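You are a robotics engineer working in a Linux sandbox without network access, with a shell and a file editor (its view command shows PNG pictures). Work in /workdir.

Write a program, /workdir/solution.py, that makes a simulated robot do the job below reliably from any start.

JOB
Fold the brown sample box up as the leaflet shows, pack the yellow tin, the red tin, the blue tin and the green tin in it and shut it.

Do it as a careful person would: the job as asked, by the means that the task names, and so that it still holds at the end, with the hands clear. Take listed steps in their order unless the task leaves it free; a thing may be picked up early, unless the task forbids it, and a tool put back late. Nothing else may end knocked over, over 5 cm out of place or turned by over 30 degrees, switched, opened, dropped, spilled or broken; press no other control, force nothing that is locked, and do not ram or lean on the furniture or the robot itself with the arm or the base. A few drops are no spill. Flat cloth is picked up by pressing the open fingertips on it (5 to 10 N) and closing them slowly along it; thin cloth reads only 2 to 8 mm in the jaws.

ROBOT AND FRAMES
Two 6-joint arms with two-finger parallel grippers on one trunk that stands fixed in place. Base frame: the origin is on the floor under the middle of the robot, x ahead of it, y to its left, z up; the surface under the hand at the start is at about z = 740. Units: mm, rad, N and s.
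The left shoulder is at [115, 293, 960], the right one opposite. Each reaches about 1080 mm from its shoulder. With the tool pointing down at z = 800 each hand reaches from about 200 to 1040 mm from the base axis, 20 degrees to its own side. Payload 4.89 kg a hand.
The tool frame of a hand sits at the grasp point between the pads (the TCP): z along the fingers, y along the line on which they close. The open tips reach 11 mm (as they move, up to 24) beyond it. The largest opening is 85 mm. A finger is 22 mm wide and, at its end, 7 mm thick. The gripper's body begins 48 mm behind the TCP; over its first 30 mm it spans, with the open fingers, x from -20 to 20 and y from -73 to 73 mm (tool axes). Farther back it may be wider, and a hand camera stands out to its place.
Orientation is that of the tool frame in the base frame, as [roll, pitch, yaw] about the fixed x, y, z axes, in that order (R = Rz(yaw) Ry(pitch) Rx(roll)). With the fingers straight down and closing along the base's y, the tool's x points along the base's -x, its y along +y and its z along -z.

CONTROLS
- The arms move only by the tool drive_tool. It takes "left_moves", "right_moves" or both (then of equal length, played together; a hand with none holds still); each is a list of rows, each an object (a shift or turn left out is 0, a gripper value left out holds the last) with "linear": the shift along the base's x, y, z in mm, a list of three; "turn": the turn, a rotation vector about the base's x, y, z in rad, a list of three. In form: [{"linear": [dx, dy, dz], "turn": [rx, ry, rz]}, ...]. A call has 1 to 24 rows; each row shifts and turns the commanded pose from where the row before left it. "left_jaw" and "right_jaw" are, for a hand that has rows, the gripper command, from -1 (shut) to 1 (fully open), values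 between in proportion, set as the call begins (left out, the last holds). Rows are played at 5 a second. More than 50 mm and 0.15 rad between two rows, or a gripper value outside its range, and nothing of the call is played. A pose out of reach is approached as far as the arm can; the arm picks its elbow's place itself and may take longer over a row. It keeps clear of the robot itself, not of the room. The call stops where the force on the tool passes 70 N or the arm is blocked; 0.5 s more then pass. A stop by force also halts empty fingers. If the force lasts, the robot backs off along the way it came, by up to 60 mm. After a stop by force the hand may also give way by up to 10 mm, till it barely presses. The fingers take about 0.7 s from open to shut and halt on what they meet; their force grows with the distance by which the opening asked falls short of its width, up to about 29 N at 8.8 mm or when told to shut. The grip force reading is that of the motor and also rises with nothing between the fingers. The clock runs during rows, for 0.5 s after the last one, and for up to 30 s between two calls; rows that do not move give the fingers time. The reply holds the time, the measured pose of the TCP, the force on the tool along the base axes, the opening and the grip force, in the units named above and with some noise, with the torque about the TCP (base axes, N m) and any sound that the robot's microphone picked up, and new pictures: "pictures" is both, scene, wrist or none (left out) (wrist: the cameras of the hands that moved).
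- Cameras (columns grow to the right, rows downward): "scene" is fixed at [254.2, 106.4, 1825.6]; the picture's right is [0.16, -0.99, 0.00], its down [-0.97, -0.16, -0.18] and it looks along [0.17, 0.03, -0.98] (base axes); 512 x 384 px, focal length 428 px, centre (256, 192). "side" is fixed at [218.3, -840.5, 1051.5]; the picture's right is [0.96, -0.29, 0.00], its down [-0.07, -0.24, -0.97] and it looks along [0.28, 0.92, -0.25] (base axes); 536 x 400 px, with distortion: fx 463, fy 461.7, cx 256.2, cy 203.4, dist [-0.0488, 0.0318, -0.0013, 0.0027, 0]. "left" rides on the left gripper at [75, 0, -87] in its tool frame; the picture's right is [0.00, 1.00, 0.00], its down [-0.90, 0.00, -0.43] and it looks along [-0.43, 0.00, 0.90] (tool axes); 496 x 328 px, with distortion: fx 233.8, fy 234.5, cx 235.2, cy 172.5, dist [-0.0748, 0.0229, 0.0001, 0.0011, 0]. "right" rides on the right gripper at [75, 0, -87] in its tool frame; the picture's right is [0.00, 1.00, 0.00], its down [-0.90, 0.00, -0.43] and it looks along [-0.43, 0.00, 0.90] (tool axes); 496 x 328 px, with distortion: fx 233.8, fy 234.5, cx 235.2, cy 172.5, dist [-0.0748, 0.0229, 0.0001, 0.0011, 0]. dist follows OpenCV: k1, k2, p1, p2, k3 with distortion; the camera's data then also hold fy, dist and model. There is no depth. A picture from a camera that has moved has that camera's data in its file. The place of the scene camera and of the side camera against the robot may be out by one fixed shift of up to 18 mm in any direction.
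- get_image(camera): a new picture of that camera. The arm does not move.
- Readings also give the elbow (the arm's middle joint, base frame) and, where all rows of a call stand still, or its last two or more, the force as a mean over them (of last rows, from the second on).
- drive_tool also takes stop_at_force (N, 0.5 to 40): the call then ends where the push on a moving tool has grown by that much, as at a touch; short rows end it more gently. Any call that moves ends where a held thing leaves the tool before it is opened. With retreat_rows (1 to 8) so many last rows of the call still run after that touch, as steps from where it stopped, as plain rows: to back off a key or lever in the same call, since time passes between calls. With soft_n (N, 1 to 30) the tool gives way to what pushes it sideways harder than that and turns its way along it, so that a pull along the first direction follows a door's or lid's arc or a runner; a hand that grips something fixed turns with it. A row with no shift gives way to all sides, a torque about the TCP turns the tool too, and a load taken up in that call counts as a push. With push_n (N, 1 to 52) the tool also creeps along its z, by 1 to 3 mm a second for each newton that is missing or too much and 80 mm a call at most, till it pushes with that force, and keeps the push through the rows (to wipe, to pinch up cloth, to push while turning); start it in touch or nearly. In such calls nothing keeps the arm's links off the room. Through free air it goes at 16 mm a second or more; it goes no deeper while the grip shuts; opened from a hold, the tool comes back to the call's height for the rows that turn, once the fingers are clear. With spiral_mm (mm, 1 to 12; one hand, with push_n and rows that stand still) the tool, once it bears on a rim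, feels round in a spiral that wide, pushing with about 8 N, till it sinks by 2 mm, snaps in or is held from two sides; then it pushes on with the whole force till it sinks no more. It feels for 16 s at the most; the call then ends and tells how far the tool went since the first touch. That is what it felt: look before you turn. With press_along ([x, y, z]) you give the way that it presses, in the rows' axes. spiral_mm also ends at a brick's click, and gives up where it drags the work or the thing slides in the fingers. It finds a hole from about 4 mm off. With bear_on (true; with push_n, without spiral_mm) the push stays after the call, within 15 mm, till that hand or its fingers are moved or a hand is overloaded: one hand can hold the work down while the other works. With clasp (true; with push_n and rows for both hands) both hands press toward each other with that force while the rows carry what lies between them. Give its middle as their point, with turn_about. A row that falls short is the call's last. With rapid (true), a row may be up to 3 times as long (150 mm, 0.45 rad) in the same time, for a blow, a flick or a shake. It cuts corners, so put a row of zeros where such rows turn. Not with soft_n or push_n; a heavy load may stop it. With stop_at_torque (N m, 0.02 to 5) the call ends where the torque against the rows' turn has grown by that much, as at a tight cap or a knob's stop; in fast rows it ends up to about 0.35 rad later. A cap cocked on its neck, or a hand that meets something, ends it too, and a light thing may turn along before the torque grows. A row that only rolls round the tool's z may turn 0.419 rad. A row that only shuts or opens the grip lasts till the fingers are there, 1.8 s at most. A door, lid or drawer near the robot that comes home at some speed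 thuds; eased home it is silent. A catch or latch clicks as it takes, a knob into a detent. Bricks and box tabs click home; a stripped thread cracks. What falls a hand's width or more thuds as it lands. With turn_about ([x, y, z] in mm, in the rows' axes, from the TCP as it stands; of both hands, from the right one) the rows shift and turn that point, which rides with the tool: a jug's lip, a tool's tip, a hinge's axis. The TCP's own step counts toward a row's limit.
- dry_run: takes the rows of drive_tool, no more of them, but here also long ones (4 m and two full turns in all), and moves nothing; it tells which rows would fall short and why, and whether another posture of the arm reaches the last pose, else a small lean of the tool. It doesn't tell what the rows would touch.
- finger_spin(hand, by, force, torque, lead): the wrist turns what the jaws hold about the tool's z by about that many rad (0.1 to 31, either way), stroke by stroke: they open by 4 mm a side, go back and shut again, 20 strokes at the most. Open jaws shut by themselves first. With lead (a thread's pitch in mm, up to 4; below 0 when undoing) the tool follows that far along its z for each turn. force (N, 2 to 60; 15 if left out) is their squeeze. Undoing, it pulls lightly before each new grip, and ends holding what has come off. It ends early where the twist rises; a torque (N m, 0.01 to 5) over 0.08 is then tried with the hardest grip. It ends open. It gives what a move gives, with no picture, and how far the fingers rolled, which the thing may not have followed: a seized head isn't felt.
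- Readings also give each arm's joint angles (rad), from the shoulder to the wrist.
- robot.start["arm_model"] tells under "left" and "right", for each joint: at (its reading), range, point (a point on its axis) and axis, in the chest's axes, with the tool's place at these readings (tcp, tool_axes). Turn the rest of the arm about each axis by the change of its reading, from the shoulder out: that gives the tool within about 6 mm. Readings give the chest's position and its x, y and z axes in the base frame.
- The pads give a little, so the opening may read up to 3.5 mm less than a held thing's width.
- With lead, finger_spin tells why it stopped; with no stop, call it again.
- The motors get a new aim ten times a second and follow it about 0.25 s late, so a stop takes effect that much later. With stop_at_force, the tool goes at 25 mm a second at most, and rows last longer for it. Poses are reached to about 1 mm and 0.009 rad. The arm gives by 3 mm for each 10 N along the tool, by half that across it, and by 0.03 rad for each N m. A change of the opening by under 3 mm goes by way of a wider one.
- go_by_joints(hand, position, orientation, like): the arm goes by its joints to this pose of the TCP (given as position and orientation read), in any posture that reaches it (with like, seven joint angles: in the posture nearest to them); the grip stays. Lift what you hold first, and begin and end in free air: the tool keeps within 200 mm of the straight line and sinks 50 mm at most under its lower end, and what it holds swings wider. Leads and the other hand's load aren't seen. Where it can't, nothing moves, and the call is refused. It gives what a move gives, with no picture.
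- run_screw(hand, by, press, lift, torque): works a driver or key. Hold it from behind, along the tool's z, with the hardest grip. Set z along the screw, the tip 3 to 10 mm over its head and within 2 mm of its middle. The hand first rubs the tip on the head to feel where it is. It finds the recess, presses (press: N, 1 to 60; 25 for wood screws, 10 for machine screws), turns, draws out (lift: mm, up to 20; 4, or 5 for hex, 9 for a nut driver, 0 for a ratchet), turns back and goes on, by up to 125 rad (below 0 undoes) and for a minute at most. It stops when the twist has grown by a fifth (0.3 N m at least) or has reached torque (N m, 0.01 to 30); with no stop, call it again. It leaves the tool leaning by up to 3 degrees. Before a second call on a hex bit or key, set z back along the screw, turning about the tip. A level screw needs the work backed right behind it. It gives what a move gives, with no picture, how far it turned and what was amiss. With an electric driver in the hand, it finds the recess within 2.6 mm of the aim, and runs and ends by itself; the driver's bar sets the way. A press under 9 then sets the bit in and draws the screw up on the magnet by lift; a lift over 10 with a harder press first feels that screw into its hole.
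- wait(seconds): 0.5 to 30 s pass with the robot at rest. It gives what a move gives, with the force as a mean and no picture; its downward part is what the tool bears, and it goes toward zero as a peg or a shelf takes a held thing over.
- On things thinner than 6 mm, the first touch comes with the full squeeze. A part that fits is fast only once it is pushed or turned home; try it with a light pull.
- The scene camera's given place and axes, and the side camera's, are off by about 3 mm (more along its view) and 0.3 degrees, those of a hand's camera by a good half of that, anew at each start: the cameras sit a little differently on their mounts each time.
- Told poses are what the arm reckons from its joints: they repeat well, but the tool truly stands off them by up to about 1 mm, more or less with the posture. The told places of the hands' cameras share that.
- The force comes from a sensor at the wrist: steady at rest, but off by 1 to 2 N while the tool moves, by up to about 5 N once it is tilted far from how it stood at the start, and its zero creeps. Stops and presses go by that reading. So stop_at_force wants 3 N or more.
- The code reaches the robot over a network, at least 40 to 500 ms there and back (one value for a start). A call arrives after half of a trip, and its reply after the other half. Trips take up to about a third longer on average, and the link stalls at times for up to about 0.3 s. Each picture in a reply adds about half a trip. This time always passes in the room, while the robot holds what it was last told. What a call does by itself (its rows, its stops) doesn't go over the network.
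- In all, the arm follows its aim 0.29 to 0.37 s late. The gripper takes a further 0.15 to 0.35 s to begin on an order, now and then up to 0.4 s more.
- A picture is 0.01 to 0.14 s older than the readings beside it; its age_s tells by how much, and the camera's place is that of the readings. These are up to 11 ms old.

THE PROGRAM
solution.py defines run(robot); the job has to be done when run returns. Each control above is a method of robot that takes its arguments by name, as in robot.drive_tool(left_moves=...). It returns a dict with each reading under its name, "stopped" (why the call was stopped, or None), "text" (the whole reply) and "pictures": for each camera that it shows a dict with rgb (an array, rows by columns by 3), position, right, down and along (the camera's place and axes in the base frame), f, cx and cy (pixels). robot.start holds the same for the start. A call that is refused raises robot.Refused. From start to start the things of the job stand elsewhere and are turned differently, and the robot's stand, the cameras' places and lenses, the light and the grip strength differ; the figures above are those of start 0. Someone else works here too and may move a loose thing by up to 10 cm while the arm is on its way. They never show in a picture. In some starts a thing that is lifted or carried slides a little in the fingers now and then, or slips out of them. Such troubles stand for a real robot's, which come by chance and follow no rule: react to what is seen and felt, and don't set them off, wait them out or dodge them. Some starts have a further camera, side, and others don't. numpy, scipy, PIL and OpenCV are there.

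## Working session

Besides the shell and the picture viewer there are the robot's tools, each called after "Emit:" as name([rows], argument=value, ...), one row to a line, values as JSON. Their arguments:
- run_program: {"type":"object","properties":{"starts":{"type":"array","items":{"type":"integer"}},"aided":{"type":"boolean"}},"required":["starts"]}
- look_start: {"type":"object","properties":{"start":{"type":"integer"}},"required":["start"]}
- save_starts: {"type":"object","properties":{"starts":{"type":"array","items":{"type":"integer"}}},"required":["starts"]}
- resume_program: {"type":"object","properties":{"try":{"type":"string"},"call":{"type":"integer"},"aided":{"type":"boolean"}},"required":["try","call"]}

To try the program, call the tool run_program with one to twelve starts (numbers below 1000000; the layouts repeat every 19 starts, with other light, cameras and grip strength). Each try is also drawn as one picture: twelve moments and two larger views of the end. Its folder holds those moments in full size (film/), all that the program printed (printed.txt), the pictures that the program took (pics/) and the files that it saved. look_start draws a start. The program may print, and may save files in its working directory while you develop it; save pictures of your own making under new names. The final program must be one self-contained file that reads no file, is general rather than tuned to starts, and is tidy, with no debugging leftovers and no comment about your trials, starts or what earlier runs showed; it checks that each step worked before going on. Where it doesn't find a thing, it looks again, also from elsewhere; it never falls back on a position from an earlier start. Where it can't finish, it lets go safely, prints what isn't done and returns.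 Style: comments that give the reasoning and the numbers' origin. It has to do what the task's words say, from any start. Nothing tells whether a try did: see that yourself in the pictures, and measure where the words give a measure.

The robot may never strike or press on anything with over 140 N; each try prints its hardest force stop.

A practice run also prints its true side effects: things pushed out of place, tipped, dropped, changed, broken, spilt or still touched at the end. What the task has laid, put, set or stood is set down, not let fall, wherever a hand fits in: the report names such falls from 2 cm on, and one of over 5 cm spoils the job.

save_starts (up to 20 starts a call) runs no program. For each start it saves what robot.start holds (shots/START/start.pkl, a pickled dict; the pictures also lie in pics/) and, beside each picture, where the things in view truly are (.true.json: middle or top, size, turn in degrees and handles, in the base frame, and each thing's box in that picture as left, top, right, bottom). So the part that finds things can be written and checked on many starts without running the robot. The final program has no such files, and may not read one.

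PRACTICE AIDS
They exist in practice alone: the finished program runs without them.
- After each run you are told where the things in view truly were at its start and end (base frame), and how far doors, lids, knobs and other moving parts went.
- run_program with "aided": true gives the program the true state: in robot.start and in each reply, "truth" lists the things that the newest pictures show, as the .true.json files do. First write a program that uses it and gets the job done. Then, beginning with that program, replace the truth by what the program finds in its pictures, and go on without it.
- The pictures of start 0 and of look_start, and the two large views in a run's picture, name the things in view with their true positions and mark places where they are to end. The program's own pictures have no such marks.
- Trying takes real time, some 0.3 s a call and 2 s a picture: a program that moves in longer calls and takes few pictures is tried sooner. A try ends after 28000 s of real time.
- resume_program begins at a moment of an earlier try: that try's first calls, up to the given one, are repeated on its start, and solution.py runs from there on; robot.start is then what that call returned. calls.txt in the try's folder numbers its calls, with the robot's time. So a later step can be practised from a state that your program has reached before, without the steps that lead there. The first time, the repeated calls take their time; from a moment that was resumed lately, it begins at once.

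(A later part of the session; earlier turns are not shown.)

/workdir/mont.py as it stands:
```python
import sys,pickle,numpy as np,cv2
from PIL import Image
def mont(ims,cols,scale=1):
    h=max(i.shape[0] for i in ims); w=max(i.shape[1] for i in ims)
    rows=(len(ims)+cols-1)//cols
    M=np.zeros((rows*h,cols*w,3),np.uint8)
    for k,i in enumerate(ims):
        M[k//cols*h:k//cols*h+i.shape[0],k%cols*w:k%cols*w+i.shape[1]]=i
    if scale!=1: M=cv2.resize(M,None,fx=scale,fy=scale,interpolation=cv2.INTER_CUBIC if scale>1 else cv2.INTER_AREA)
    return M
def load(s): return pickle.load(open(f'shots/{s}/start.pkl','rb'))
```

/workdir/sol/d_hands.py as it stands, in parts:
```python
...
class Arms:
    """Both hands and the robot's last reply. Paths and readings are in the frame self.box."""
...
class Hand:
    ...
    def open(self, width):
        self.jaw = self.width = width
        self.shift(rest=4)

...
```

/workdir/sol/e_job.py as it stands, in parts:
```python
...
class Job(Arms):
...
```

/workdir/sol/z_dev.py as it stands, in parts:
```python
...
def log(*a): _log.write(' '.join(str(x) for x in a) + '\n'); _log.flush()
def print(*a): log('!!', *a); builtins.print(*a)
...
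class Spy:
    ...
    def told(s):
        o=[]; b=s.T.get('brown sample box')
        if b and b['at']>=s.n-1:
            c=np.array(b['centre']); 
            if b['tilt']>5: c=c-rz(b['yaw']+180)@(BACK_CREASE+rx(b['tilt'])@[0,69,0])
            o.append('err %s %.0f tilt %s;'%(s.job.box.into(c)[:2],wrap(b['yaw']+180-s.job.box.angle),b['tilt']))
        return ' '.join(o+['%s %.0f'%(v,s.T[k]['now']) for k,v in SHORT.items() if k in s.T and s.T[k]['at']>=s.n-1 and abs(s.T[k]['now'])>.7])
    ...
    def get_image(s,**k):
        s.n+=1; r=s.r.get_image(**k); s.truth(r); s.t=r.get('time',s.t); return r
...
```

```bash
cd /workdir && cat mock.py; cat tk.py; cat tl.py; cat show.py
```

```text
# kinematic smoke test: no physics, vision stubbed; checks rows, reach ring and joint 6
import sys,os,inspect
from mont import load
import tv
from kin import Kin,clearance
os.makedirs('/tmp/mk',exist_ok=True)
src=''.join(open('/workdir/sol/'+f).read() for f in sorted(os.listdir('/workdir/sol')) if f[0] in'abcde')
exec(compile(src,'solution.py','exec'))
class R:
    class Refused(Exception): pass
    def __init__(s,st): s.start=st; s.r=dict(st); s.t=0; s.n=0; s.pics=0; s.worst={}; s.q6={}; s.name=''; s.K={n:Kin(st,n) for n in('left','right')}; s.near={}; [k.ik(np.array(st[n+'_position']),k.R0) for n,k in s.K.items()]
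    def drive_tool(s,**k):
        r=s.r=dict(s.r); r['stopped']=None; s.n+=1; fn=[f.function for f in inspect.stack(0)]; r['text']='click' if 'latch_tabs' in fn and 'touch' in fn or s.job.clicks==1 else ''
        for h in s.job.hands:
            rows=k.get(h.name+'_moves')
            if not rows: continue
            assert 1<=len(rows)<=24 and -1<=k[h.name+'_jaw']<=1
            p=np.array(r[h.name+'_position'],float); M=Rotation.from_euler('xyz',r[h.name+'_orientation'])
            for row in rows:
                assert np.linalg.norm(row['linear'])<=50 and np.linalg.norm(row['turn'])<=.15,row
                p=p+row['linear']; M=Rotation.from_rotvec(row['turn'])*M
                if 'stop_at_force' in k and p[2]<740+tip_reach(h.width)+.5: break
                A=M.as_matrix(); w=p-236*A[:,2]; m=h.reach(w)
                ac=np.cross(-UP,A[:,2]); ln=ac/max(np.linalg.norm(ac),1e-9)*np.arccos(np.clip(-A[2,2],-1,1)); yaw=heading((Rotation.from_rotvec(-ln).as_matrix()@A@DOWN)[:,0])
                q=s.q6[h.name]=wrap(yaw-h.mid_yaw(w),s.q6.get(h.name,0))
                K=s.K[h.name]; K.ik(p,A); s.cnt=getattr(s,'cnt',0)+1
                if K.err>3 or (K.q<K.rng[:,0]).any() or (K.q>K.rng[:,1]).any(): s.worst[(s.name,h.name[0],'ik')]=(round(K.err),[int(i) for i in np.where((K.q<K.rng[:,0])|(K.q>K.rng[:,1]))[0]])
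                if ('left_moves' in k)!=('right_moves' in k) and (s.cnt%2 or row is rows[-1]):
                    c=clearance(s.K['left'],s.K['right'])
                    if c[0]<s.near.get(s.name,(NEAR,))[0]: s.near[s.name]=(round(c[0]),c[1],c[2],fn[3] if fn[2] in('move','travel','shift') else fn[2])
                if m<-28: key=(s.name,h.name[0],'r'); s.worst[key]=max(s.worst.get(key,0),round(-m)); 
                if abs(q)>171: s.worst[(s.name,h.name[0],'q6')]=round(q)
            r[h.name+'_position']=p.tolist(); r[h.name+'_orientation']=M.as_euler('xyz').tolist()
            w=(k[h.name+'_jaw']+1)*42.5
            r[h.name+'_width']=w if w>0 else 40 if 'pack_tin' in fn else 9.5 if s.job.folds['inner wall']>50 and 'fold_ear' not in fn else 3
            if 'bear_on' in k: r[h.name+'_still pressing with']=30
        s.t+=len(rows or k['left_moves'])*.2+.9
        if 'stop_at_force' in k: r['stopped']='the force changed by as much'
        return r
    def wait(s,seconds): s.t+=seconds; return s.r
    def get_image(s,camera): s.pics+=1; return s.start
NEAR=float(os.environ.get('NEAR',25))
def main(n):
    st=load(n); T=tv.truth(n); b=T['brown sample box']; r=R(st); job=Job(r); r.job=job
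    true=Frame(*b['centre'][:2],b['yaw']+180)
    def survey():
        job.box=true; job.search_=None
        job.mat=Mat([Picture(st['pictures'][c],c) for c in('scene','left','right')],true,card_shape({}))
    job.survey=survey; job.look=lambda *a:(job.picture('left'),0)[1]; job.picture=lambda c:r.get_image(c)
    job.tins_in=lambda *a:{c:job.box.out([*sl,0]) if c in job.packed else np.array([*T[c+' tin']['centre'][:2],740]) for c,sl in zip(TIN_HUES,SLOTS)}
    Flap.push=lambda s:12; Hand.force=lambda s:np.array([5,5,5.]); o=''
    for name,step in job.steps():
        r.name=name.replace('fold the ',''); step()
        if 'room' in name: S=FRONT_STAGE if 'front' in name else BACK_STAGE; o+=' -> (%.0f %.0f %.0f) m%.0f'%(job.box.x,job.box.y,job.box.angle,S.margin(job,job.box.origin[:2],job.box.angle))
        if name=='find the blank': o='%d (%.0f %.0f %.0f) first %d'%(n,true.x,true.y,true.angle,job.first_side())
    print(o,'t%.0f calls %d pics %d'%(r.t,r.n,r.pics),r.worst,r.near)
for n in map(int,sys.argv[1:] or range(19)): main(n)
import sys,os,pickle
from mont import load
from kin import *
import kin
exec(''.join(open('/workdir/sol/'+f).read() for f in ('a_base.py','d_hands.py')))
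def arms(n=0):
    st=load(n); K={h:Kin(st,h) for h in('left','right')}; [k.ik(np.array(st[h+'_position']),k.R0) for h,k in K.items()]; return K
def put(K,box,tip,axes,w=25):
    p=box.out(np.array(tip,float)-axes@[0,0,tip_reach(w)]); M=box.axes@axes
    from scipy.spatial.transform import Slerp
    c0,R0=K.c.copy(),K.R.copy(); d=Rotation.from_matrix(M@R0.T).as_rotvec()
    for s in np.linspace(0,1,8)[1:]: K.ik(c0+(p-c0)*s,Rotation.from_rotvec(d*s).as_matrix()@R0)
def allc(L,R,n=3):
    a,b=L.caps(),R.caps(); return [(round(x[0]),x[1],x[2]) for x in sorted((segd(*u[:2],*v[:2])-u[2]-v[2],k,l) for k,u in a.items() for l,v in b.items())[:n]]
if __name__=='__main__':
  for tag,b,hs,ws,yaw in [('4 FAIL',(484.9,-141.8,6.6),(40,-200,10),(-141,-183,157),180),('4 stop',(484.9,-141.8,6.6),(40,-200,10),(-129.5,-176,157),187),('6 FAIL',(508.9,-129.6,11.4),(40,-200,10),(-141,-183,157),180),('6 stop',(508.9,-129.6,11.4),(40,-200,10),(-122.6,-172,159),192),
     ('1 ok',(488,-145,6),(40,-200,10),(-141,-183,157),180),('26 ok',(477,-155,5),(40,-200,10),(-141,-183,157),180),('3 ok',(532,-114,7),(40,-200,10),(-141,-183,157),180),('21 ok',(391,-49,5),(40,-200,10),(-141,-183,157),180),
     ('21 old FAIL',(391,-49,5),(40,-200,10),(-141,-183,157),0),('12 FAIL',(407,-188,10.8),(20,-42,10),(-153,25,84),0),('12 stop',(407,-188,10.8),(20,-42,10),(-141,-15.6,84),-8)]:
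    K=arms(); box=Frame(*b); put(K['right'],box,hs,tool(90,-45)); put(K['left'],box,(0,-110,190),tool(-90)); put(K['left'],box,ws,tool(yaw),10)
    print(tag,allc(K['left'],K['right']),K['left'].q.round(2),round(K['left'].err),K['right'].P_[2].round())
# overlay of a saved look: tl.py run_start:call ...
import sys,pickle,glob
from tv import *
def load_look(tag):
    r,c=tag.split(':'); run,st=r.split('_')
    d=pickle.load(open('runs/%03d_start%s/look%03d.pkl'%(int(run),st,int(c)),'rb'))
    d['P']=[Picture(*p) for p in d['pics']]; return d
def draw2(p,fit,scale=2.):
    im=cv2.resize(np.array(p.data['rgb']),None,fx=scale,fy=scale,interpolation=cv2.INTER_CUBIC)
    shape=card_shape(fit.folds,fit.tipped)
    for c in shape:
        h=cv2.convexHull(((p.pixels(fit.frame.out(c))+.5)*scale*16-8).astype(np.int32)); cv2.polylines(im,[h],True,(0,0,255),1,cv2.LINE_AA,shift=4)
    for e in outline_edges(p,fit.frame,shape,3)[4]: cv2.circle(im,tuple(((e+.5)*scale).astype(int)),2,(255,0,0),-1)
    return im
if __name__=='__main__':
    ims=[]
    for t in sys.argv[1:]:
        d=load_look(t); f=Fit(d['P'],Frame(*d['box']),d['folds'],d['tipped'],d['creases']); p=d['P'][0]
        print(t,f.hits,f.share)
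        ims+=[draw2(p,f,1.5)]
    Image.fromarray(mont(ims,2)).save('v/a.png')
# usage: show.py run cols scale pat[:x0,y0,x1,y1] ...
import sys,glob,re
from mont import *
run=sorted(glob.glob('runs/%03d_*'%int(sys.argv[1].split('.')[0])))[0] if sys.argv[1].isdigit() else sys.argv[1]
ims=[]
for a in sys.argv[4:]:
    pat,_,crop=a.partition(':')
    fs=sorted(glob.glob(f'{run}/film/*.png')) if pat=='film' else sorted(f for f in glob.glob(f'{run}/pics/*.png')+glob.glob(f'{run}/film/*.png')+glob.glob(f'{run}/*.png') if re.search(pat,f.split('/')[-1]))
    for f in fs:
        if f.endswith('film.png'): continue
        i=np.array(Image.open(f).convert('RGB'))
        if crop: x0,y0,x1,y1=map(int,crop.split(',')); i=i[y0:y1,x0:x1]
        s=float(sys.argv[3]); i=cv2.resize(i,None,fx=s,fy=s,interpolation=cv2.INTER_CUBIC if s>1 else cv2.INTER_AREA)
        cv2.putText(i,f.split('/')[-1][:-4],(2,12),0,.45,(255,0,0),1); ims.append(i)
M=mont(ims,min(len(ims),int(sys.argv[2]))); Image.fromarray(M).save('v/a.png'); print(len(ims),M.shape)
```

```bash
cd /workdir && cat > extra_lid2.py <<'EOF'
_drive=Arms.drive
_seen=[0]
def drive(self,*a,**k):
    r=_drive(self,*a,**k); fn=[f.function for f in inspect.stack(0)]
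    if 'shut_lid' in fn and not any(f in fn for f in('travel','stand_by','hold','press')):
        if len(a[0])==2: _seen[0]=1
        if _seen[0]:
            sp=self.robot
            for c in('left','right','scene','side'): sp.get_image(camera=c)
            t=sp.told(); log('    A #%d'%sp.n,t)
    return r
Arms.drive=drive
def attempt(self,name,step):
    try: step(); return True
    except Trouble as t: print(t)
Job.attempt=attempt
EOF
cp extra_lid2.py extra.py; ./mk dev 99 0 runs/035_start15/state21.pkl; rm extra.py
```

```text
1365 solution.py
```

Emit:
resume_program(try="035_start15", call=363, aided=true)

```text
start 15: the program ran to its end; ended at 820 s after 39 calls; force stops 0; side effects: none; picture: runs/039_start15/film.png
truly, at the start (base frame, mm): brown sample box middle [391.0, -80.0, 741.0], turned -151.0 degrees; yellow tin middle [250.0, 252.0, 754.0], turned -109.0 degrees; brown sample box inside top [392.0, -82.0, 743.0], turned -151.0 degrees; red tin middle [319.0, 269.0, 754.0], turned -95.0 degrees; blue tin middle [388.0, 254.0, 754.0], turned -81.0 degrees; green tin middle [457.0, 271.0, 754.0], turned -67.0 degrees; sample box leaflet middle [761.0, -119.0, 873.0], turned -102.0 degrees; brown sample box left back ear middle [533.0, -109.0, 741.0], turned to 0.0 degrees (shut 90.0, open 0.0); brown sample box left lid wing middle [567.0, -194.0, 741.0], turned to 0.0 degrees (shut 90.0, open 0.0); brown sample box left side middle [488.0, -27.0, 741.0], turned to 0.0 degrees (shut 90.0, open 0.0); brown sample box back wall middle [436.0, -162.0, 741.0], turned to -0.0 degrees (shut 90.0, open 0.0); brown sample box lid middle [478.0, -239.0, 741.0], turned to -0.0 degrees (shut 90.0, open 0.0); sample tray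 middle [354.0, 261.0, 744.0], turned -89.0 degrees; brown sample box left front ear middle [443.0, 56.0, 741.0], turned to -0.0 degrees (shut 90.0, open 0.0); checked towel middle [676.0, 243.0, 760.0], its own corners [[719.0, 124.0, 741.0], [768.0, 179.0, 741.0], [569.0, 341.0, 743.0], [687.0, 235.0, 785.0]], 22% lying open; brown sample box lid flap middle [518.0, -313.0, 741.0], turned to 0.0 degrees (shut 90.0, open 0.0)
truly, at the end (base frame, mm): brown sample box middle [407.0, -50.0, 741.0], turned -174.0 degrees; yellow tin middle [441.0, -73.0, 753.0], turned -151.0 degrees; brown sample box inside top [407.0, -51.0, 743.0], turned -174.0 degrees; red tin middle [378.0, -80.0, 753.0], turned -139.0 degrees; blue tin middle [436.0, -24.0, 753.0], turned -138.0 degrees; green tin middle [371.0, -31.0, 753.0], turned -130.0 degrees; brown sample box wall top middle [400.0, 16.0, 790.0], turned to 88.2 degrees (shut 90.0, open 0.0); brown sample box front wall middle [399.0, 19.0, 766.0], turned to 89.4 degrees (shut 90.0, open 0.0); brown sample box right side middle [320.0, -59.0, 766.0], turned to 89.1 degrees (shut 90.0, open 0.0); brown sample box right lid wing middle [335.0, -131.0, 843.0], turned to 97.5 degrees (shut 90.0, open 0.0); brown sample box lid flap middle [414.0, -117.0, 917.0], turned to 50.5 degrees (shut 90.0, open 0.0); brown sample box lid middle [416.0, -141.0, 843.0], turned to 45.7 degrees (shut 90.0, open 0.0); brown sample box right back ear middle [354.0, -122.0, 766.0], turned to 88.8 degrees (shut 90.0, open 0.0); brown sample box left lid wing middle [493.0, -115.0, 843.0], turned to 97.5 degrees (shut 90.0, open 0.0); brown sample box left side middle [492.0, -41.0, 766.0], turned to 90.2 degrees (shut 90.0, open 0.0); brown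 sample box back wall middle [415.0, -134.0, 760.0], turned to 51.1 degrees (shut 90.0, open 0.0)
truly, parts that move: brown sample box left back ear turns from 90 (shut) to 0 (open) degrees: 0 at the start, 0 to 90.1 on the way, 89.4 at the end; brown sample box left lid wing turns from 90 (shut) to 0 (open) degrees: 0 at the start, 0 to 97.6 on the way, 97.5 at the end; brown sample box left side turns from 90 (shut) to 0 (open) degrees: 0 at the start, 0 to 90.3 on the way, 90.2 at the end; brown sample box back wall turns from 90 (shut) to 0 (open) degrees: -0 at the start, -0 to 90.5 on the way, 51.1 at the end; brown sample box lid turns from 90 (shut) to 0 (open) degrees: -0 at the start, -1.2 to 85.2 on the way, 45.7 at the end; brown sample box left front ear turns from 90 (shut) to 0 (open) degrees: -0 at the start, -0 to 89.6 on the way, 89.6 at the end; brown sample box lid flap turns from 90 (shut) to 0 (open) degrees: 0 at the start, 0 to 111.4 on the way, 50.5 at the end; brown sample box wall top turns from 90 (shut) to 0 (open) degrees: 88.2 at the start, 88.2 to 88.2 on the way, 88.2 at the end
the lid is not shut
Not done: shut the lid
```

```bash
cd /workdir; ./lg 39 15 21 21 | tail -22; ls runs/039_start15/pics; python show.py runs/039_start15 2 1.6 '0(0[0-9]|1[0-9]|2[0-4])_(left|right|side|scene)' >/dev/null; ls runs/039_start15/pics | head -30
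```

```text
#8 t787 shut_lid:1197/_run_code |r [0.3 -263.6 60.5] F[-2 -2 -3] w85.1 o[-1 1 21] 
#9 t792 shut_lid:1199/_run_code |r [0.2 -94.1 85.3] F[-2 -1 -4] w85.1 o[-1 0 21] 
#10 t795 shut_lid:1201/_run_code |r [1.1 -43.2 62] F[-2 -3 -3] w85.1 o[-2 1 21] 
#11 t796 lift_off:552/shut_lid |l [0.2 57.4 65.2] F[0 0 -1] w60.5 left-tool 
#12 t798 lift_off:552/shut_lid |l [0.4 58.8 82.1] F[0 0 -2] w60.5 
#13 t799 shut_lid:1205/_run_code |l [0.3 114.7 70.3] F[0 0 -1] w60.5 
#14 t801 shut_lid:1206/_run_code |r [0.9 -37.2 56.1] F[-1 -1 -1] w85.1 
#15 t804 shut_lid:1207/_run_code |l [0.7 61.5 62.3] F[0 2 -2] w60.5 
#16 t806 shut_lid:1208/_run_code |l [0.4 63.2 58.8] F[2 -1 -5] w59.9 |r [1.9 -34.3 60.1] F[-7 -6 23] w86.8 
 A #20 err [0.5 5.6] -0 tilt 0; S+ 90 S- 89 FW 89 WT 88 IW 91 be+ 90 be- 90 BW 90 Lid 63 w+ 98 w- 98 Fl 111
#21 t808 shut_lid:1210/_run_code |l [0.7 116.8 82.4] F[0 0 -1] w60.5 
 A #25 err [-0.2 8.7] -0 tilt 0; S+ 90 S- 89 FW 89 WT 88 be- 90 BW 90 Lid 73 w+ 98 w- 98 Fl 64
#26 t810 shut_lid:1211/_run_code |r [1.7 -29 43.7] F[-2 0 5] w86.0 
 A #30 err [0.9 9.6] -0 tilt 0; S+ 90 S- 89 fe- 90 FW 89 WT 88 be- 90 BW 90 Lid 85 w- 98 Fl 37
#31 t812 shut_lid:1212/_run_code |r [1.2 -99.5 150.8] F[-2 0 -2] w85.1 
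 A #35 err [0.9 9.6] -0 tilt 0; fe- 90 FW 89 WT 88 IW 91 be+ 89 BW 56 Lid 49 w+ 98 w- 98 Fl 50
#36 t817 stand_by:772/shut_lid |r [35.2 -255.8 151] F[0 0 -1] w85.1 
#37 t819 travel:532/view |l [-69.8 84.5 129.8] F[2 2 0] w60.5 
 L #38 left (405.4 -48.5 6.2) gap 11.8 n157 0.87 Lid=21~17 BW=91~7 | T err [1.4 -1.7] -0 tilt 0; S- 89 fe- 90 FW 89 WT 88 IW 91 be- 89 Lid 46 w+ 98 w- 98 Fl 50
!! the lid is not shut
 T #39 err [1.4 -1.7] -0 tilt 0; S- 89 fe- 90 FW 89 WT 88 IW 91 be- 89 Lid 46 w+ 98 w- 98 Fl 50
!! Not done: shut the lid
414_left.json
414_left.png
417_left.json
417_left.png
431_left.json
431_left.png
432_right.json
432_right.png
433_scene.json
433_scene.png
434_side.json
434_side.png
436_left.json
436_left.png
437_right.json
437_right.png
438_scene.json
438_scene.png
439_side.json
439_side.png
441_left.json
441_left.png
442_right.json
442_right.png
443_scene.json
443_scene.png
444_side.json
444_side.png
446_left.json
446_left.png
447_right.json
447_right.png
448_scene.json
448_scene.png
449_side.json
449_side.png
452_left.json
452_left.png
453_side.json
453_side.png
414_left.json
414_left.png
417_left.json
417_left.png
431_left.json
431_left.png
432_right.json
432_right.png
433_scene.json
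433_scene.png
434_side.json
434_side.png
436_left.json
436_left.png
437_right.json
437_right.png
438_scene.json
438_scene.png
439_side.json
439_side.png
441_left.json
441_left.png
442_right.json
442_right.png
443_scene.json
443_scene.png
444_side.json
444_side.png
446_left.json
446_left.pngTraceback (most recent call last):
  File "/workdir/show.py", line 15, in <module>
    M=mont(ims,min(len(ims),int(sys.argv[2]))); Image.fromarray(M).save('v/a.png'); print(len(ims),M.shape)
  File "/workdir/mont.py", line 4, in mont
    h=max(i.shape[0] for i in ims); w=max(i.shape[1] for i in ims)
ValueError: max() iterable argument is empty
```

```bash
cd /workdir && python show.py runs/039_start15 2 1.6 '431_left' '432_right' '436_left' '441_left' && cp v/a.png v/b.png && python - <<'EOF'
from PIL import Image
import json,numpy as np
im=Image.open('runs/039_start15/pics/434_side.png'); print(im.size)
EOF
python show.py runs/039_start15 3 3.5 '4(34|39|44)_side:180,160,340,290'
```

```text
4 (1050, 1588, 3)
(536, 400)
3 (455, 1680, 3)
```

View /workdir/v/b.png

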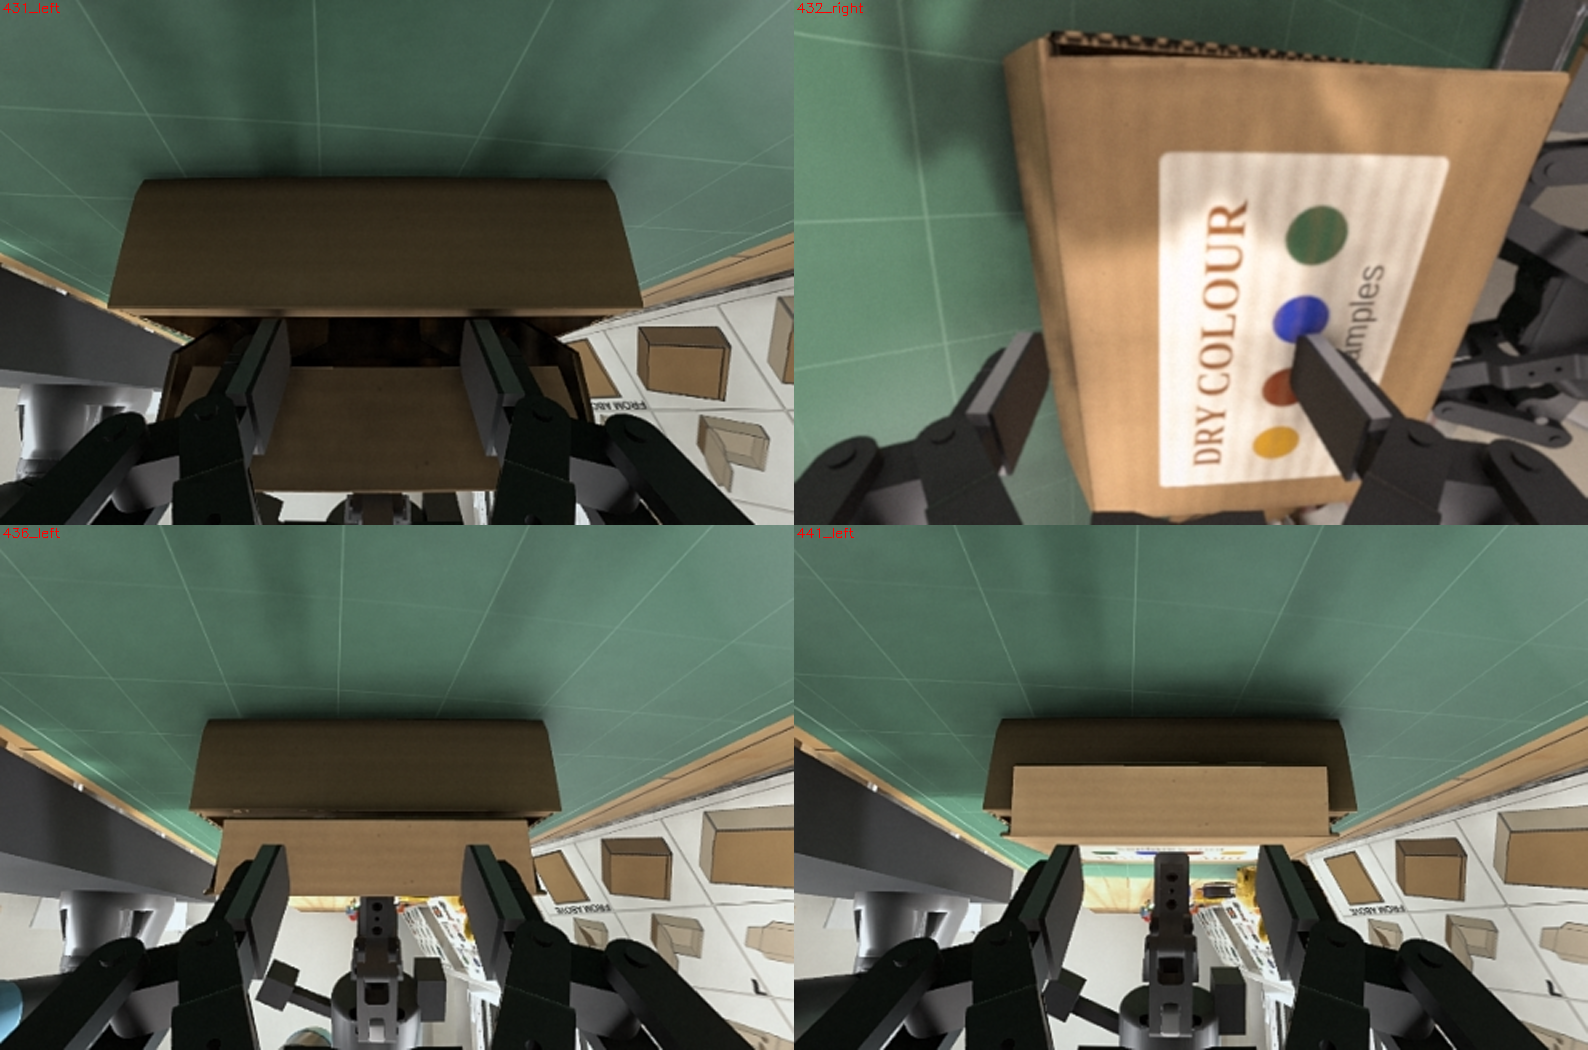

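```bash
cd /workdir && python - <<'EOF'
import json,numpy as np
from mont import *
ims=[]
for n in (434,439,444):
    i=np.array(Image.open(f'runs/039_start15/pics/{n}_side.png').convert('RGB'))
    d=json.load(open(f'runs/039_start15/pics/{n}_side.json'))
    if n==434: print({k:v for k,v in d.items() if k!='truth'})
    ims.append(i)
Image.fromarray(mont(ims,3)).save('v/a.png')
EOF
grep -n "" runs/039_start15/calls.txt | sed -n '376,381p' | cut -c1-400
```

```text
{'position': [7.1, 720.0, 1276.0], 'right': [-0.793, -0.6092, 0.0], 'down': [-0.2973, 0.387, -0.8728], 'along': [0.5317, -0.6922, -0.488], 'f': 492.1, 'cx': 256.2, 'cy': 203.4, 'fy': 490.7, 'dist': [-0.0488, 0.0318, -0.0013, 0.0027, 0], 'model': 'radial', 'age_s': 0.056}
376:376 798.9 s drive_tool
377:377 800.6 s drive_tool
378:378 803.9 s drive_tool
379:379 806.0 s drive_tool
380:380 806.1 s get_image
381:381 806.2 s get_image
```

View /workdir/v/a.png

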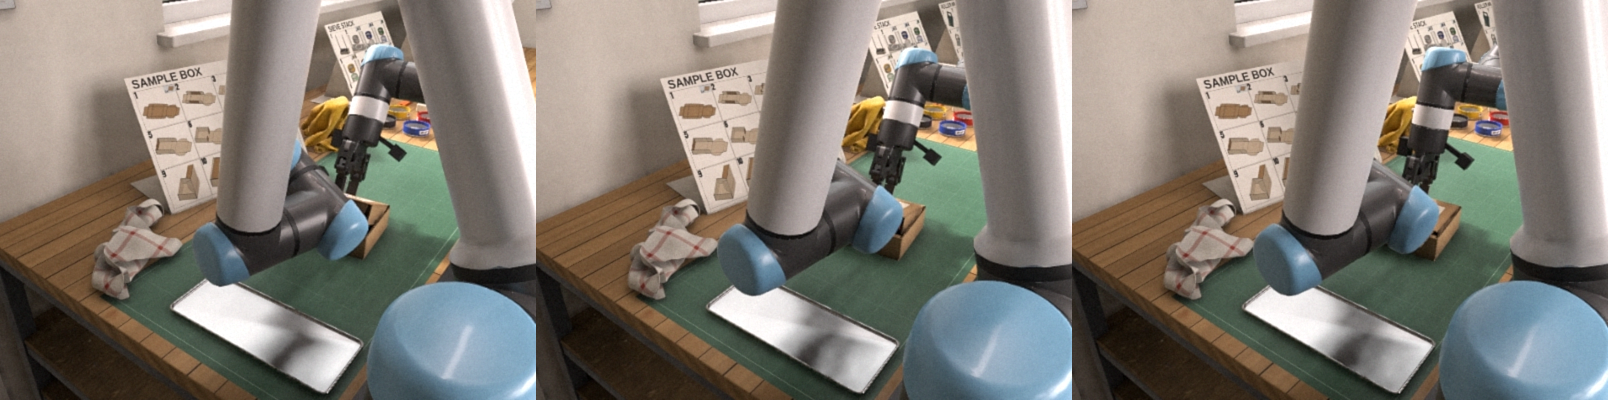

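```bash
cd /workdir && ./lg 35 4 13 13 | head -24 | cut -c1-330; ./lg 35 12 3 3 | head -16 | cut -c1-330; python tk.py; cat kin.py
```

```text
== 13 fold the near wing in (call 217, t 503)
#218 t506 stand_by:770/hold |l [13 250 152] F[0 0 0] w30.4 |r [-42.8 -247.2 152.4] F[-1 0 0] w34.4 
#219 t509 travel:530/hold |r [39.9 -200 70] F[-3 0 -1] w25.2 
#220 t512 travel:530/view |l [-1.3 -110.1 189.9] F[0 0 0] w30.4 
 L #221 left (484.8 -141.7 6.5) gap 1.1 n115 0.86 tipped w-=2~2 | T err [-0.6 1.1] 0 tilt 39; fe- 90 FW 89 WT 87 IW 92 be+ 89 BW 39
#222 t514 hold:798/hold_lid |r [40.3 -199.4 19.4] F[-2 0 0] w25.2 
#223 t517 touch:536/press |r [40.6 -199.7 11] F[1 0 1] w25.2 touch 
#224 t518 press:543/hold |r [40.9 -199.7 10.2] F[-2 3 28] w26.0 
 L #225 left (484.9 -141.8 6.6) gap 0.1 n113 0.84 tipped w-=2~2 | T err [-0.6 1.1] 0 tilt 39; FW 89 WT 87 IW 92 be+ 89 be- 89 BW 39
#226 t523 travel:530/fold_wing |l [-129.5 -176.1 156.1] F[1 1 0] w10.4 o[0 3 30] left hand out of reach, approached as far as the arm can: row 13 (row 13: the arm would meet the other arm; short by 13.0 mm and 0.122 rad)
!! Trying to fold the near wing in: out of reach
#227 t524 let_go:784/_run_code |l [-129.4 -176 156.2] F[1 0 0] w10.4 o[0 3 29] 
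#228 t525 lift_off:550/let_go |r [40.5 -199.6 24.6] F[1 0 -1] w25.2 
#229 t527 let_go:784/_run_code |r [40.1 -199.7 153.1] F[1 0 -1] w25.2 
#230 t531 stand_by:770/let_go |l [13 250.1 152.7] F[0 0 0] w10.4 |r [-43.6 -247 153.1] F[1 0 1] w25.2 
#231 t532 stand_by:770/hold |l [13 249.9 152.6] F[0 0 0] w10.4 |r [-43.6 -247.1 153.1] F[1 0 1] w25.2 
#232 t535 travel:530/hold |r [40.3 -199.9 70.6] F[0 -1 -1] w25.2 
#233 t538 travel:530/view |l [0.4 -109.9 190.2] F[0 0 0] w10.4 
 L #234 left (485.1 -141.9 6.4) gap 0.5 n120 0.89 tipped w-=2~2 | T err [-0.9 1.2] 1 tilt 39; fe+ 90 FW 89 WT 87 IW 92 be+ 89 BW 39
#235 t540 hold:798/hold_lid |r [39.3 -200.4 19.9] F[1 0 0] w25.2 
#236 t543 touch:536/press |r [39.3 -200.2 11.2] F[1 0 1] w25.2 touch 
#237 t544 press:543/hold |r [39.7 -200.4 10.3] F[-4 3 29] w26.0 
 L #238 left (484.9 -141.8 6.5) gap 0.4 n115 0.87 tipped w-=1~2 | T err [-0.6 1.1] 0 tilt 39; FW 89 WT 87 IW 92 be+ 89 be- 89 BW 39
#239 t548 travel:530/fold_wing |l [-128.3 -176.2 156.4] F[0 0 -1] w10.4 o[-4 3 30] left hand out of reach, approached as far as the arm can: row 13 (row 13: the arm would meet the other arm; short by 14.0 mm and 0.14 rad)
== 3 fold the second side up (call 55, t 115)
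#56 t118 stand_by:770/hold |l [107.5 234.2 149.9] F[0 0 1] w36.0 |r [16.8 -257.4 149.8] F[0 0 0] w29.9 
#57 t120 travel:530/hold |r [20 -42 70.1] F[1 1 0] w24.8 
#58 t123 travel:530/view |l [-0 85.1 130.1] F[0 0 1] w36.0 
 L #59 left (407.0 -187.9 10.8) gap 3.0 n140 0.93 S-=4~1 | T err [0.6 -2.2] 0 tilt 0; S+ 84
#60 t125 hold:798/fold_side |r [20.3 -41.8 19.5] F[1 1 0] w24.8 
#61 t127 touch:536/press |r [20.2 -42.1 10.7] F[0 0 1] w24.8 touch 
#62 t128 press:543/hold |r [20.4 -42.1 10.2] F[-4 3 27] w25.2 
 L #63 left (407.1 -188.1 10.8) gap 0.2 n138 0.92 S-=4~1 | T err [0.5 -2.1] 0 tilt 0; S+ 83
#64 t132 travel:530/fold_side |l [-141.2 -15.6 84.6] F[0 0 1] w29.9 o[-4 4 30] left hand out of reach, approached as far as the arm can: row 13 (row 13: the arm would meet the other arm; short by 16.0 mm and 0.14 rad)
!! Trying to fold the second side up: out of reach
#65 t133 let_go:784/_run_code |l [-141.1 -15.7 84.6] F[0 0 1] w29.9 o[-4 4 30] 
#66 t135 lift_off:550/let_go |r [19.9 -42 26.2] F[0 0 -1] w24.8 
#67 t136 let_go:784/_run_code |r [20 -42.1 79.2] F[0 0 -1] w24.8 
#68 t140 stand_by:770/let_go |l [109 233.1 150] F[0 0 1] w29.9 |r [15.6 -257.1 150.3] F[-1 0 -1] w24.8 
#69 t141 stand_by:770/hold |l [108.9 233.1 150] F[0 0 0] w29.9 |r [15.6 -257.1 150.2] F[-1 0 -1] w24.8 
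4 FAIL [(22, 'w2', 'up'), (24, 'w1', 'up'), (65, 'w3', 'up')] [ 1.02  0.86  0.9   1.76  1.57 -2.  ] 0 [ 258. -510. 1325.]
4 stop [(34, 'w2', 'up'), (35, 'w1', 'up'), (75, 'w3', 'up')] [ 1.01  0.85  0.92  1.77  1.57 -1.9 ] 0 [ 258. -510. 1325.]
6 FAIL [(33, 'w1', 'up'), (33, 'w2', 'up'), (89, 'w3', 'up')] [ 0.98  0.9   0.82  1.72  1.57 -1.96] 0 [ 289. -504. 1308.]
6 stop [(51, 'w1', 'up'), (51, 'w2', 'up'), (85, 'jaw', 'w1')] [ 0.95  0.88  0.85  1.74  1.57 -1.78] 0 [ 289. -504. 1308.]
1 ok [(22, 'w2', 'up'), (24, 'w1', 'up'), (65, 'w3', 'up')] [ 1.02  0.87  0.88  1.75  1.57 -2.01] 0 [ 257. -512. 1325.]
26 ok [(13, 'w2', 'up'), (16, 'w1', 'up'), (54, 'w3', 'up')] [ 1.04  0.88  0.87  1.75  1.57 -2.01] 0 [ 247. -515. 1330.]
3 ok [(53, 'w2', 'up'), (53, 'w1', 'up'), (93, 'jaw', 'w1')] [ 0.96  0.85  0.92  1.77  1.57 -2.06] 0 [ 289. -501. 1309.]
21 ok [(26, 'w2', 'up'), (27, 'w3', 'up'), (59, 'w3', 'sh')] [ 1.08  0.55  1.43  1.99  1.57 -1.98] 0 [ 219. -473. 1351.]
21 old FAIL [(-5, 'cam', 'up'), (8, 'cam', 'sh'), (27, 'w2', 'up')] [1.08 0.55 1.44 1.99 1.57 1.16] 0 [ 219. -473. 1351.]
12 FAIL [(-6, 'cam', 'sh'), (33, 'cam', 'up'), (50, 'w3', 'sh')] [1.06 0.53 1.69 2.22 1.57 1.25] 0 [ 221. -464. 1351.]
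12 stop [(0, 'cam', 'sh'), (28, 'cam', 'up'), (56, 'w2', 'up')] [1.06 0.61 1.55 2.16 1.57 1.11] 0 [ 221. -464. 1351.]
import numpy as np
from scipy.spatial.transform import Rotation as Ro
J=[0,1,3,4,5,6]
class Kin:
    def __init__(s,st,name):
        m=st['arm_model'][name]; s.at=np.array(m['at'])[J]; s.P=np.array(m['point'],float)[J]+[0,0,960]; s.A=np.array(m['axis'],float)[J]; s.A/=np.linalg.norm(s.A,axis=1)[:,None]
        s.tcp=np.array(m['tcp'],float)+[0,0,960]; s.R0=Ro.from_euler('xyz',st[name+'_orientation']).as_matrix(); s.q=s.at.copy(); s.rng=np.array(m['range'])[J]
    def fk(s,q):
        R=np.eye(3); t=np.zeros(3); P=[];A=[]
        for p,a,d in zip(s.P,s.A,q-s.at):
            P.append(R@p+t); A.append(R@a); r=Ro.from_rotvec(a*d).as_matrix(); t=t+R@(p-r@p); R=R@r
        return np.array(P),np.array(A),R@s.tcp+t,R@s.R0
    def ik(s,p,M):
        for _ in range(12):
            P,A,c,R=s.fk(s.q); e=np.r_[p-c,200*Ro.from_matrix(M@R.T).as_rotvec()]
            if np.linalg.norm(e)<.5: break
            Jm=np.r_[np.cross(A,c-P).T,200*A.T]; s.q=s.q+np.linalg.solve(Jm.T@Jm+20*np.eye(6),Jm.T@e)
        s.err=np.linalg.norm(e); s.P_,s.A_,s.c,s.R=P,A,c,R
    def caps(s):
        P,A,c,R=s.P_,s.A_,s.c,s.R; z=R[:,2]; x=R[:,0]; y=R[:,1]; n=(P[1]-P[0]); n/=np.linalg.norm(n)
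        el=P[2]+n*138
        return {'sh':(P[0],P[1]+n*40,60),'up':(P[1],el,56),'el':(el,P[2],56),'fore':(P[2],P[3],42),'w1':(P[3]-n*10,P[4],42),'w2':(P[4],P[5],42),'w3':(P[5]-z*10,c-z*110,40),
                'jaw':(c-z*66-y*45,c-z*66+y*45,20),'fing':(c-z*60,c+z*12,14),'cam':(c-z*100+x*40,c-z*100+x*80,20)}
def segd(a,b,c,d):
    t=np.linspace(0,1,13)[:,None]; p=a+(b-a)*t; u=d-c; k=np.clip((p-c)@u/(u@u),0,1)[:,None]; return np.linalg.norm(p-c-k*u,axis=1).min()
def clearance(L,R):
    a,b=L.caps(),R.caps(); return min((segd(*u[:2],*v[:2])-u[2]-v[2],k,l) for k,u in a.items() for l,v in b.items() if k not in('sh','up') and l!='sh' or k=='up' and l in('w3','w2','w1','fore'))
```

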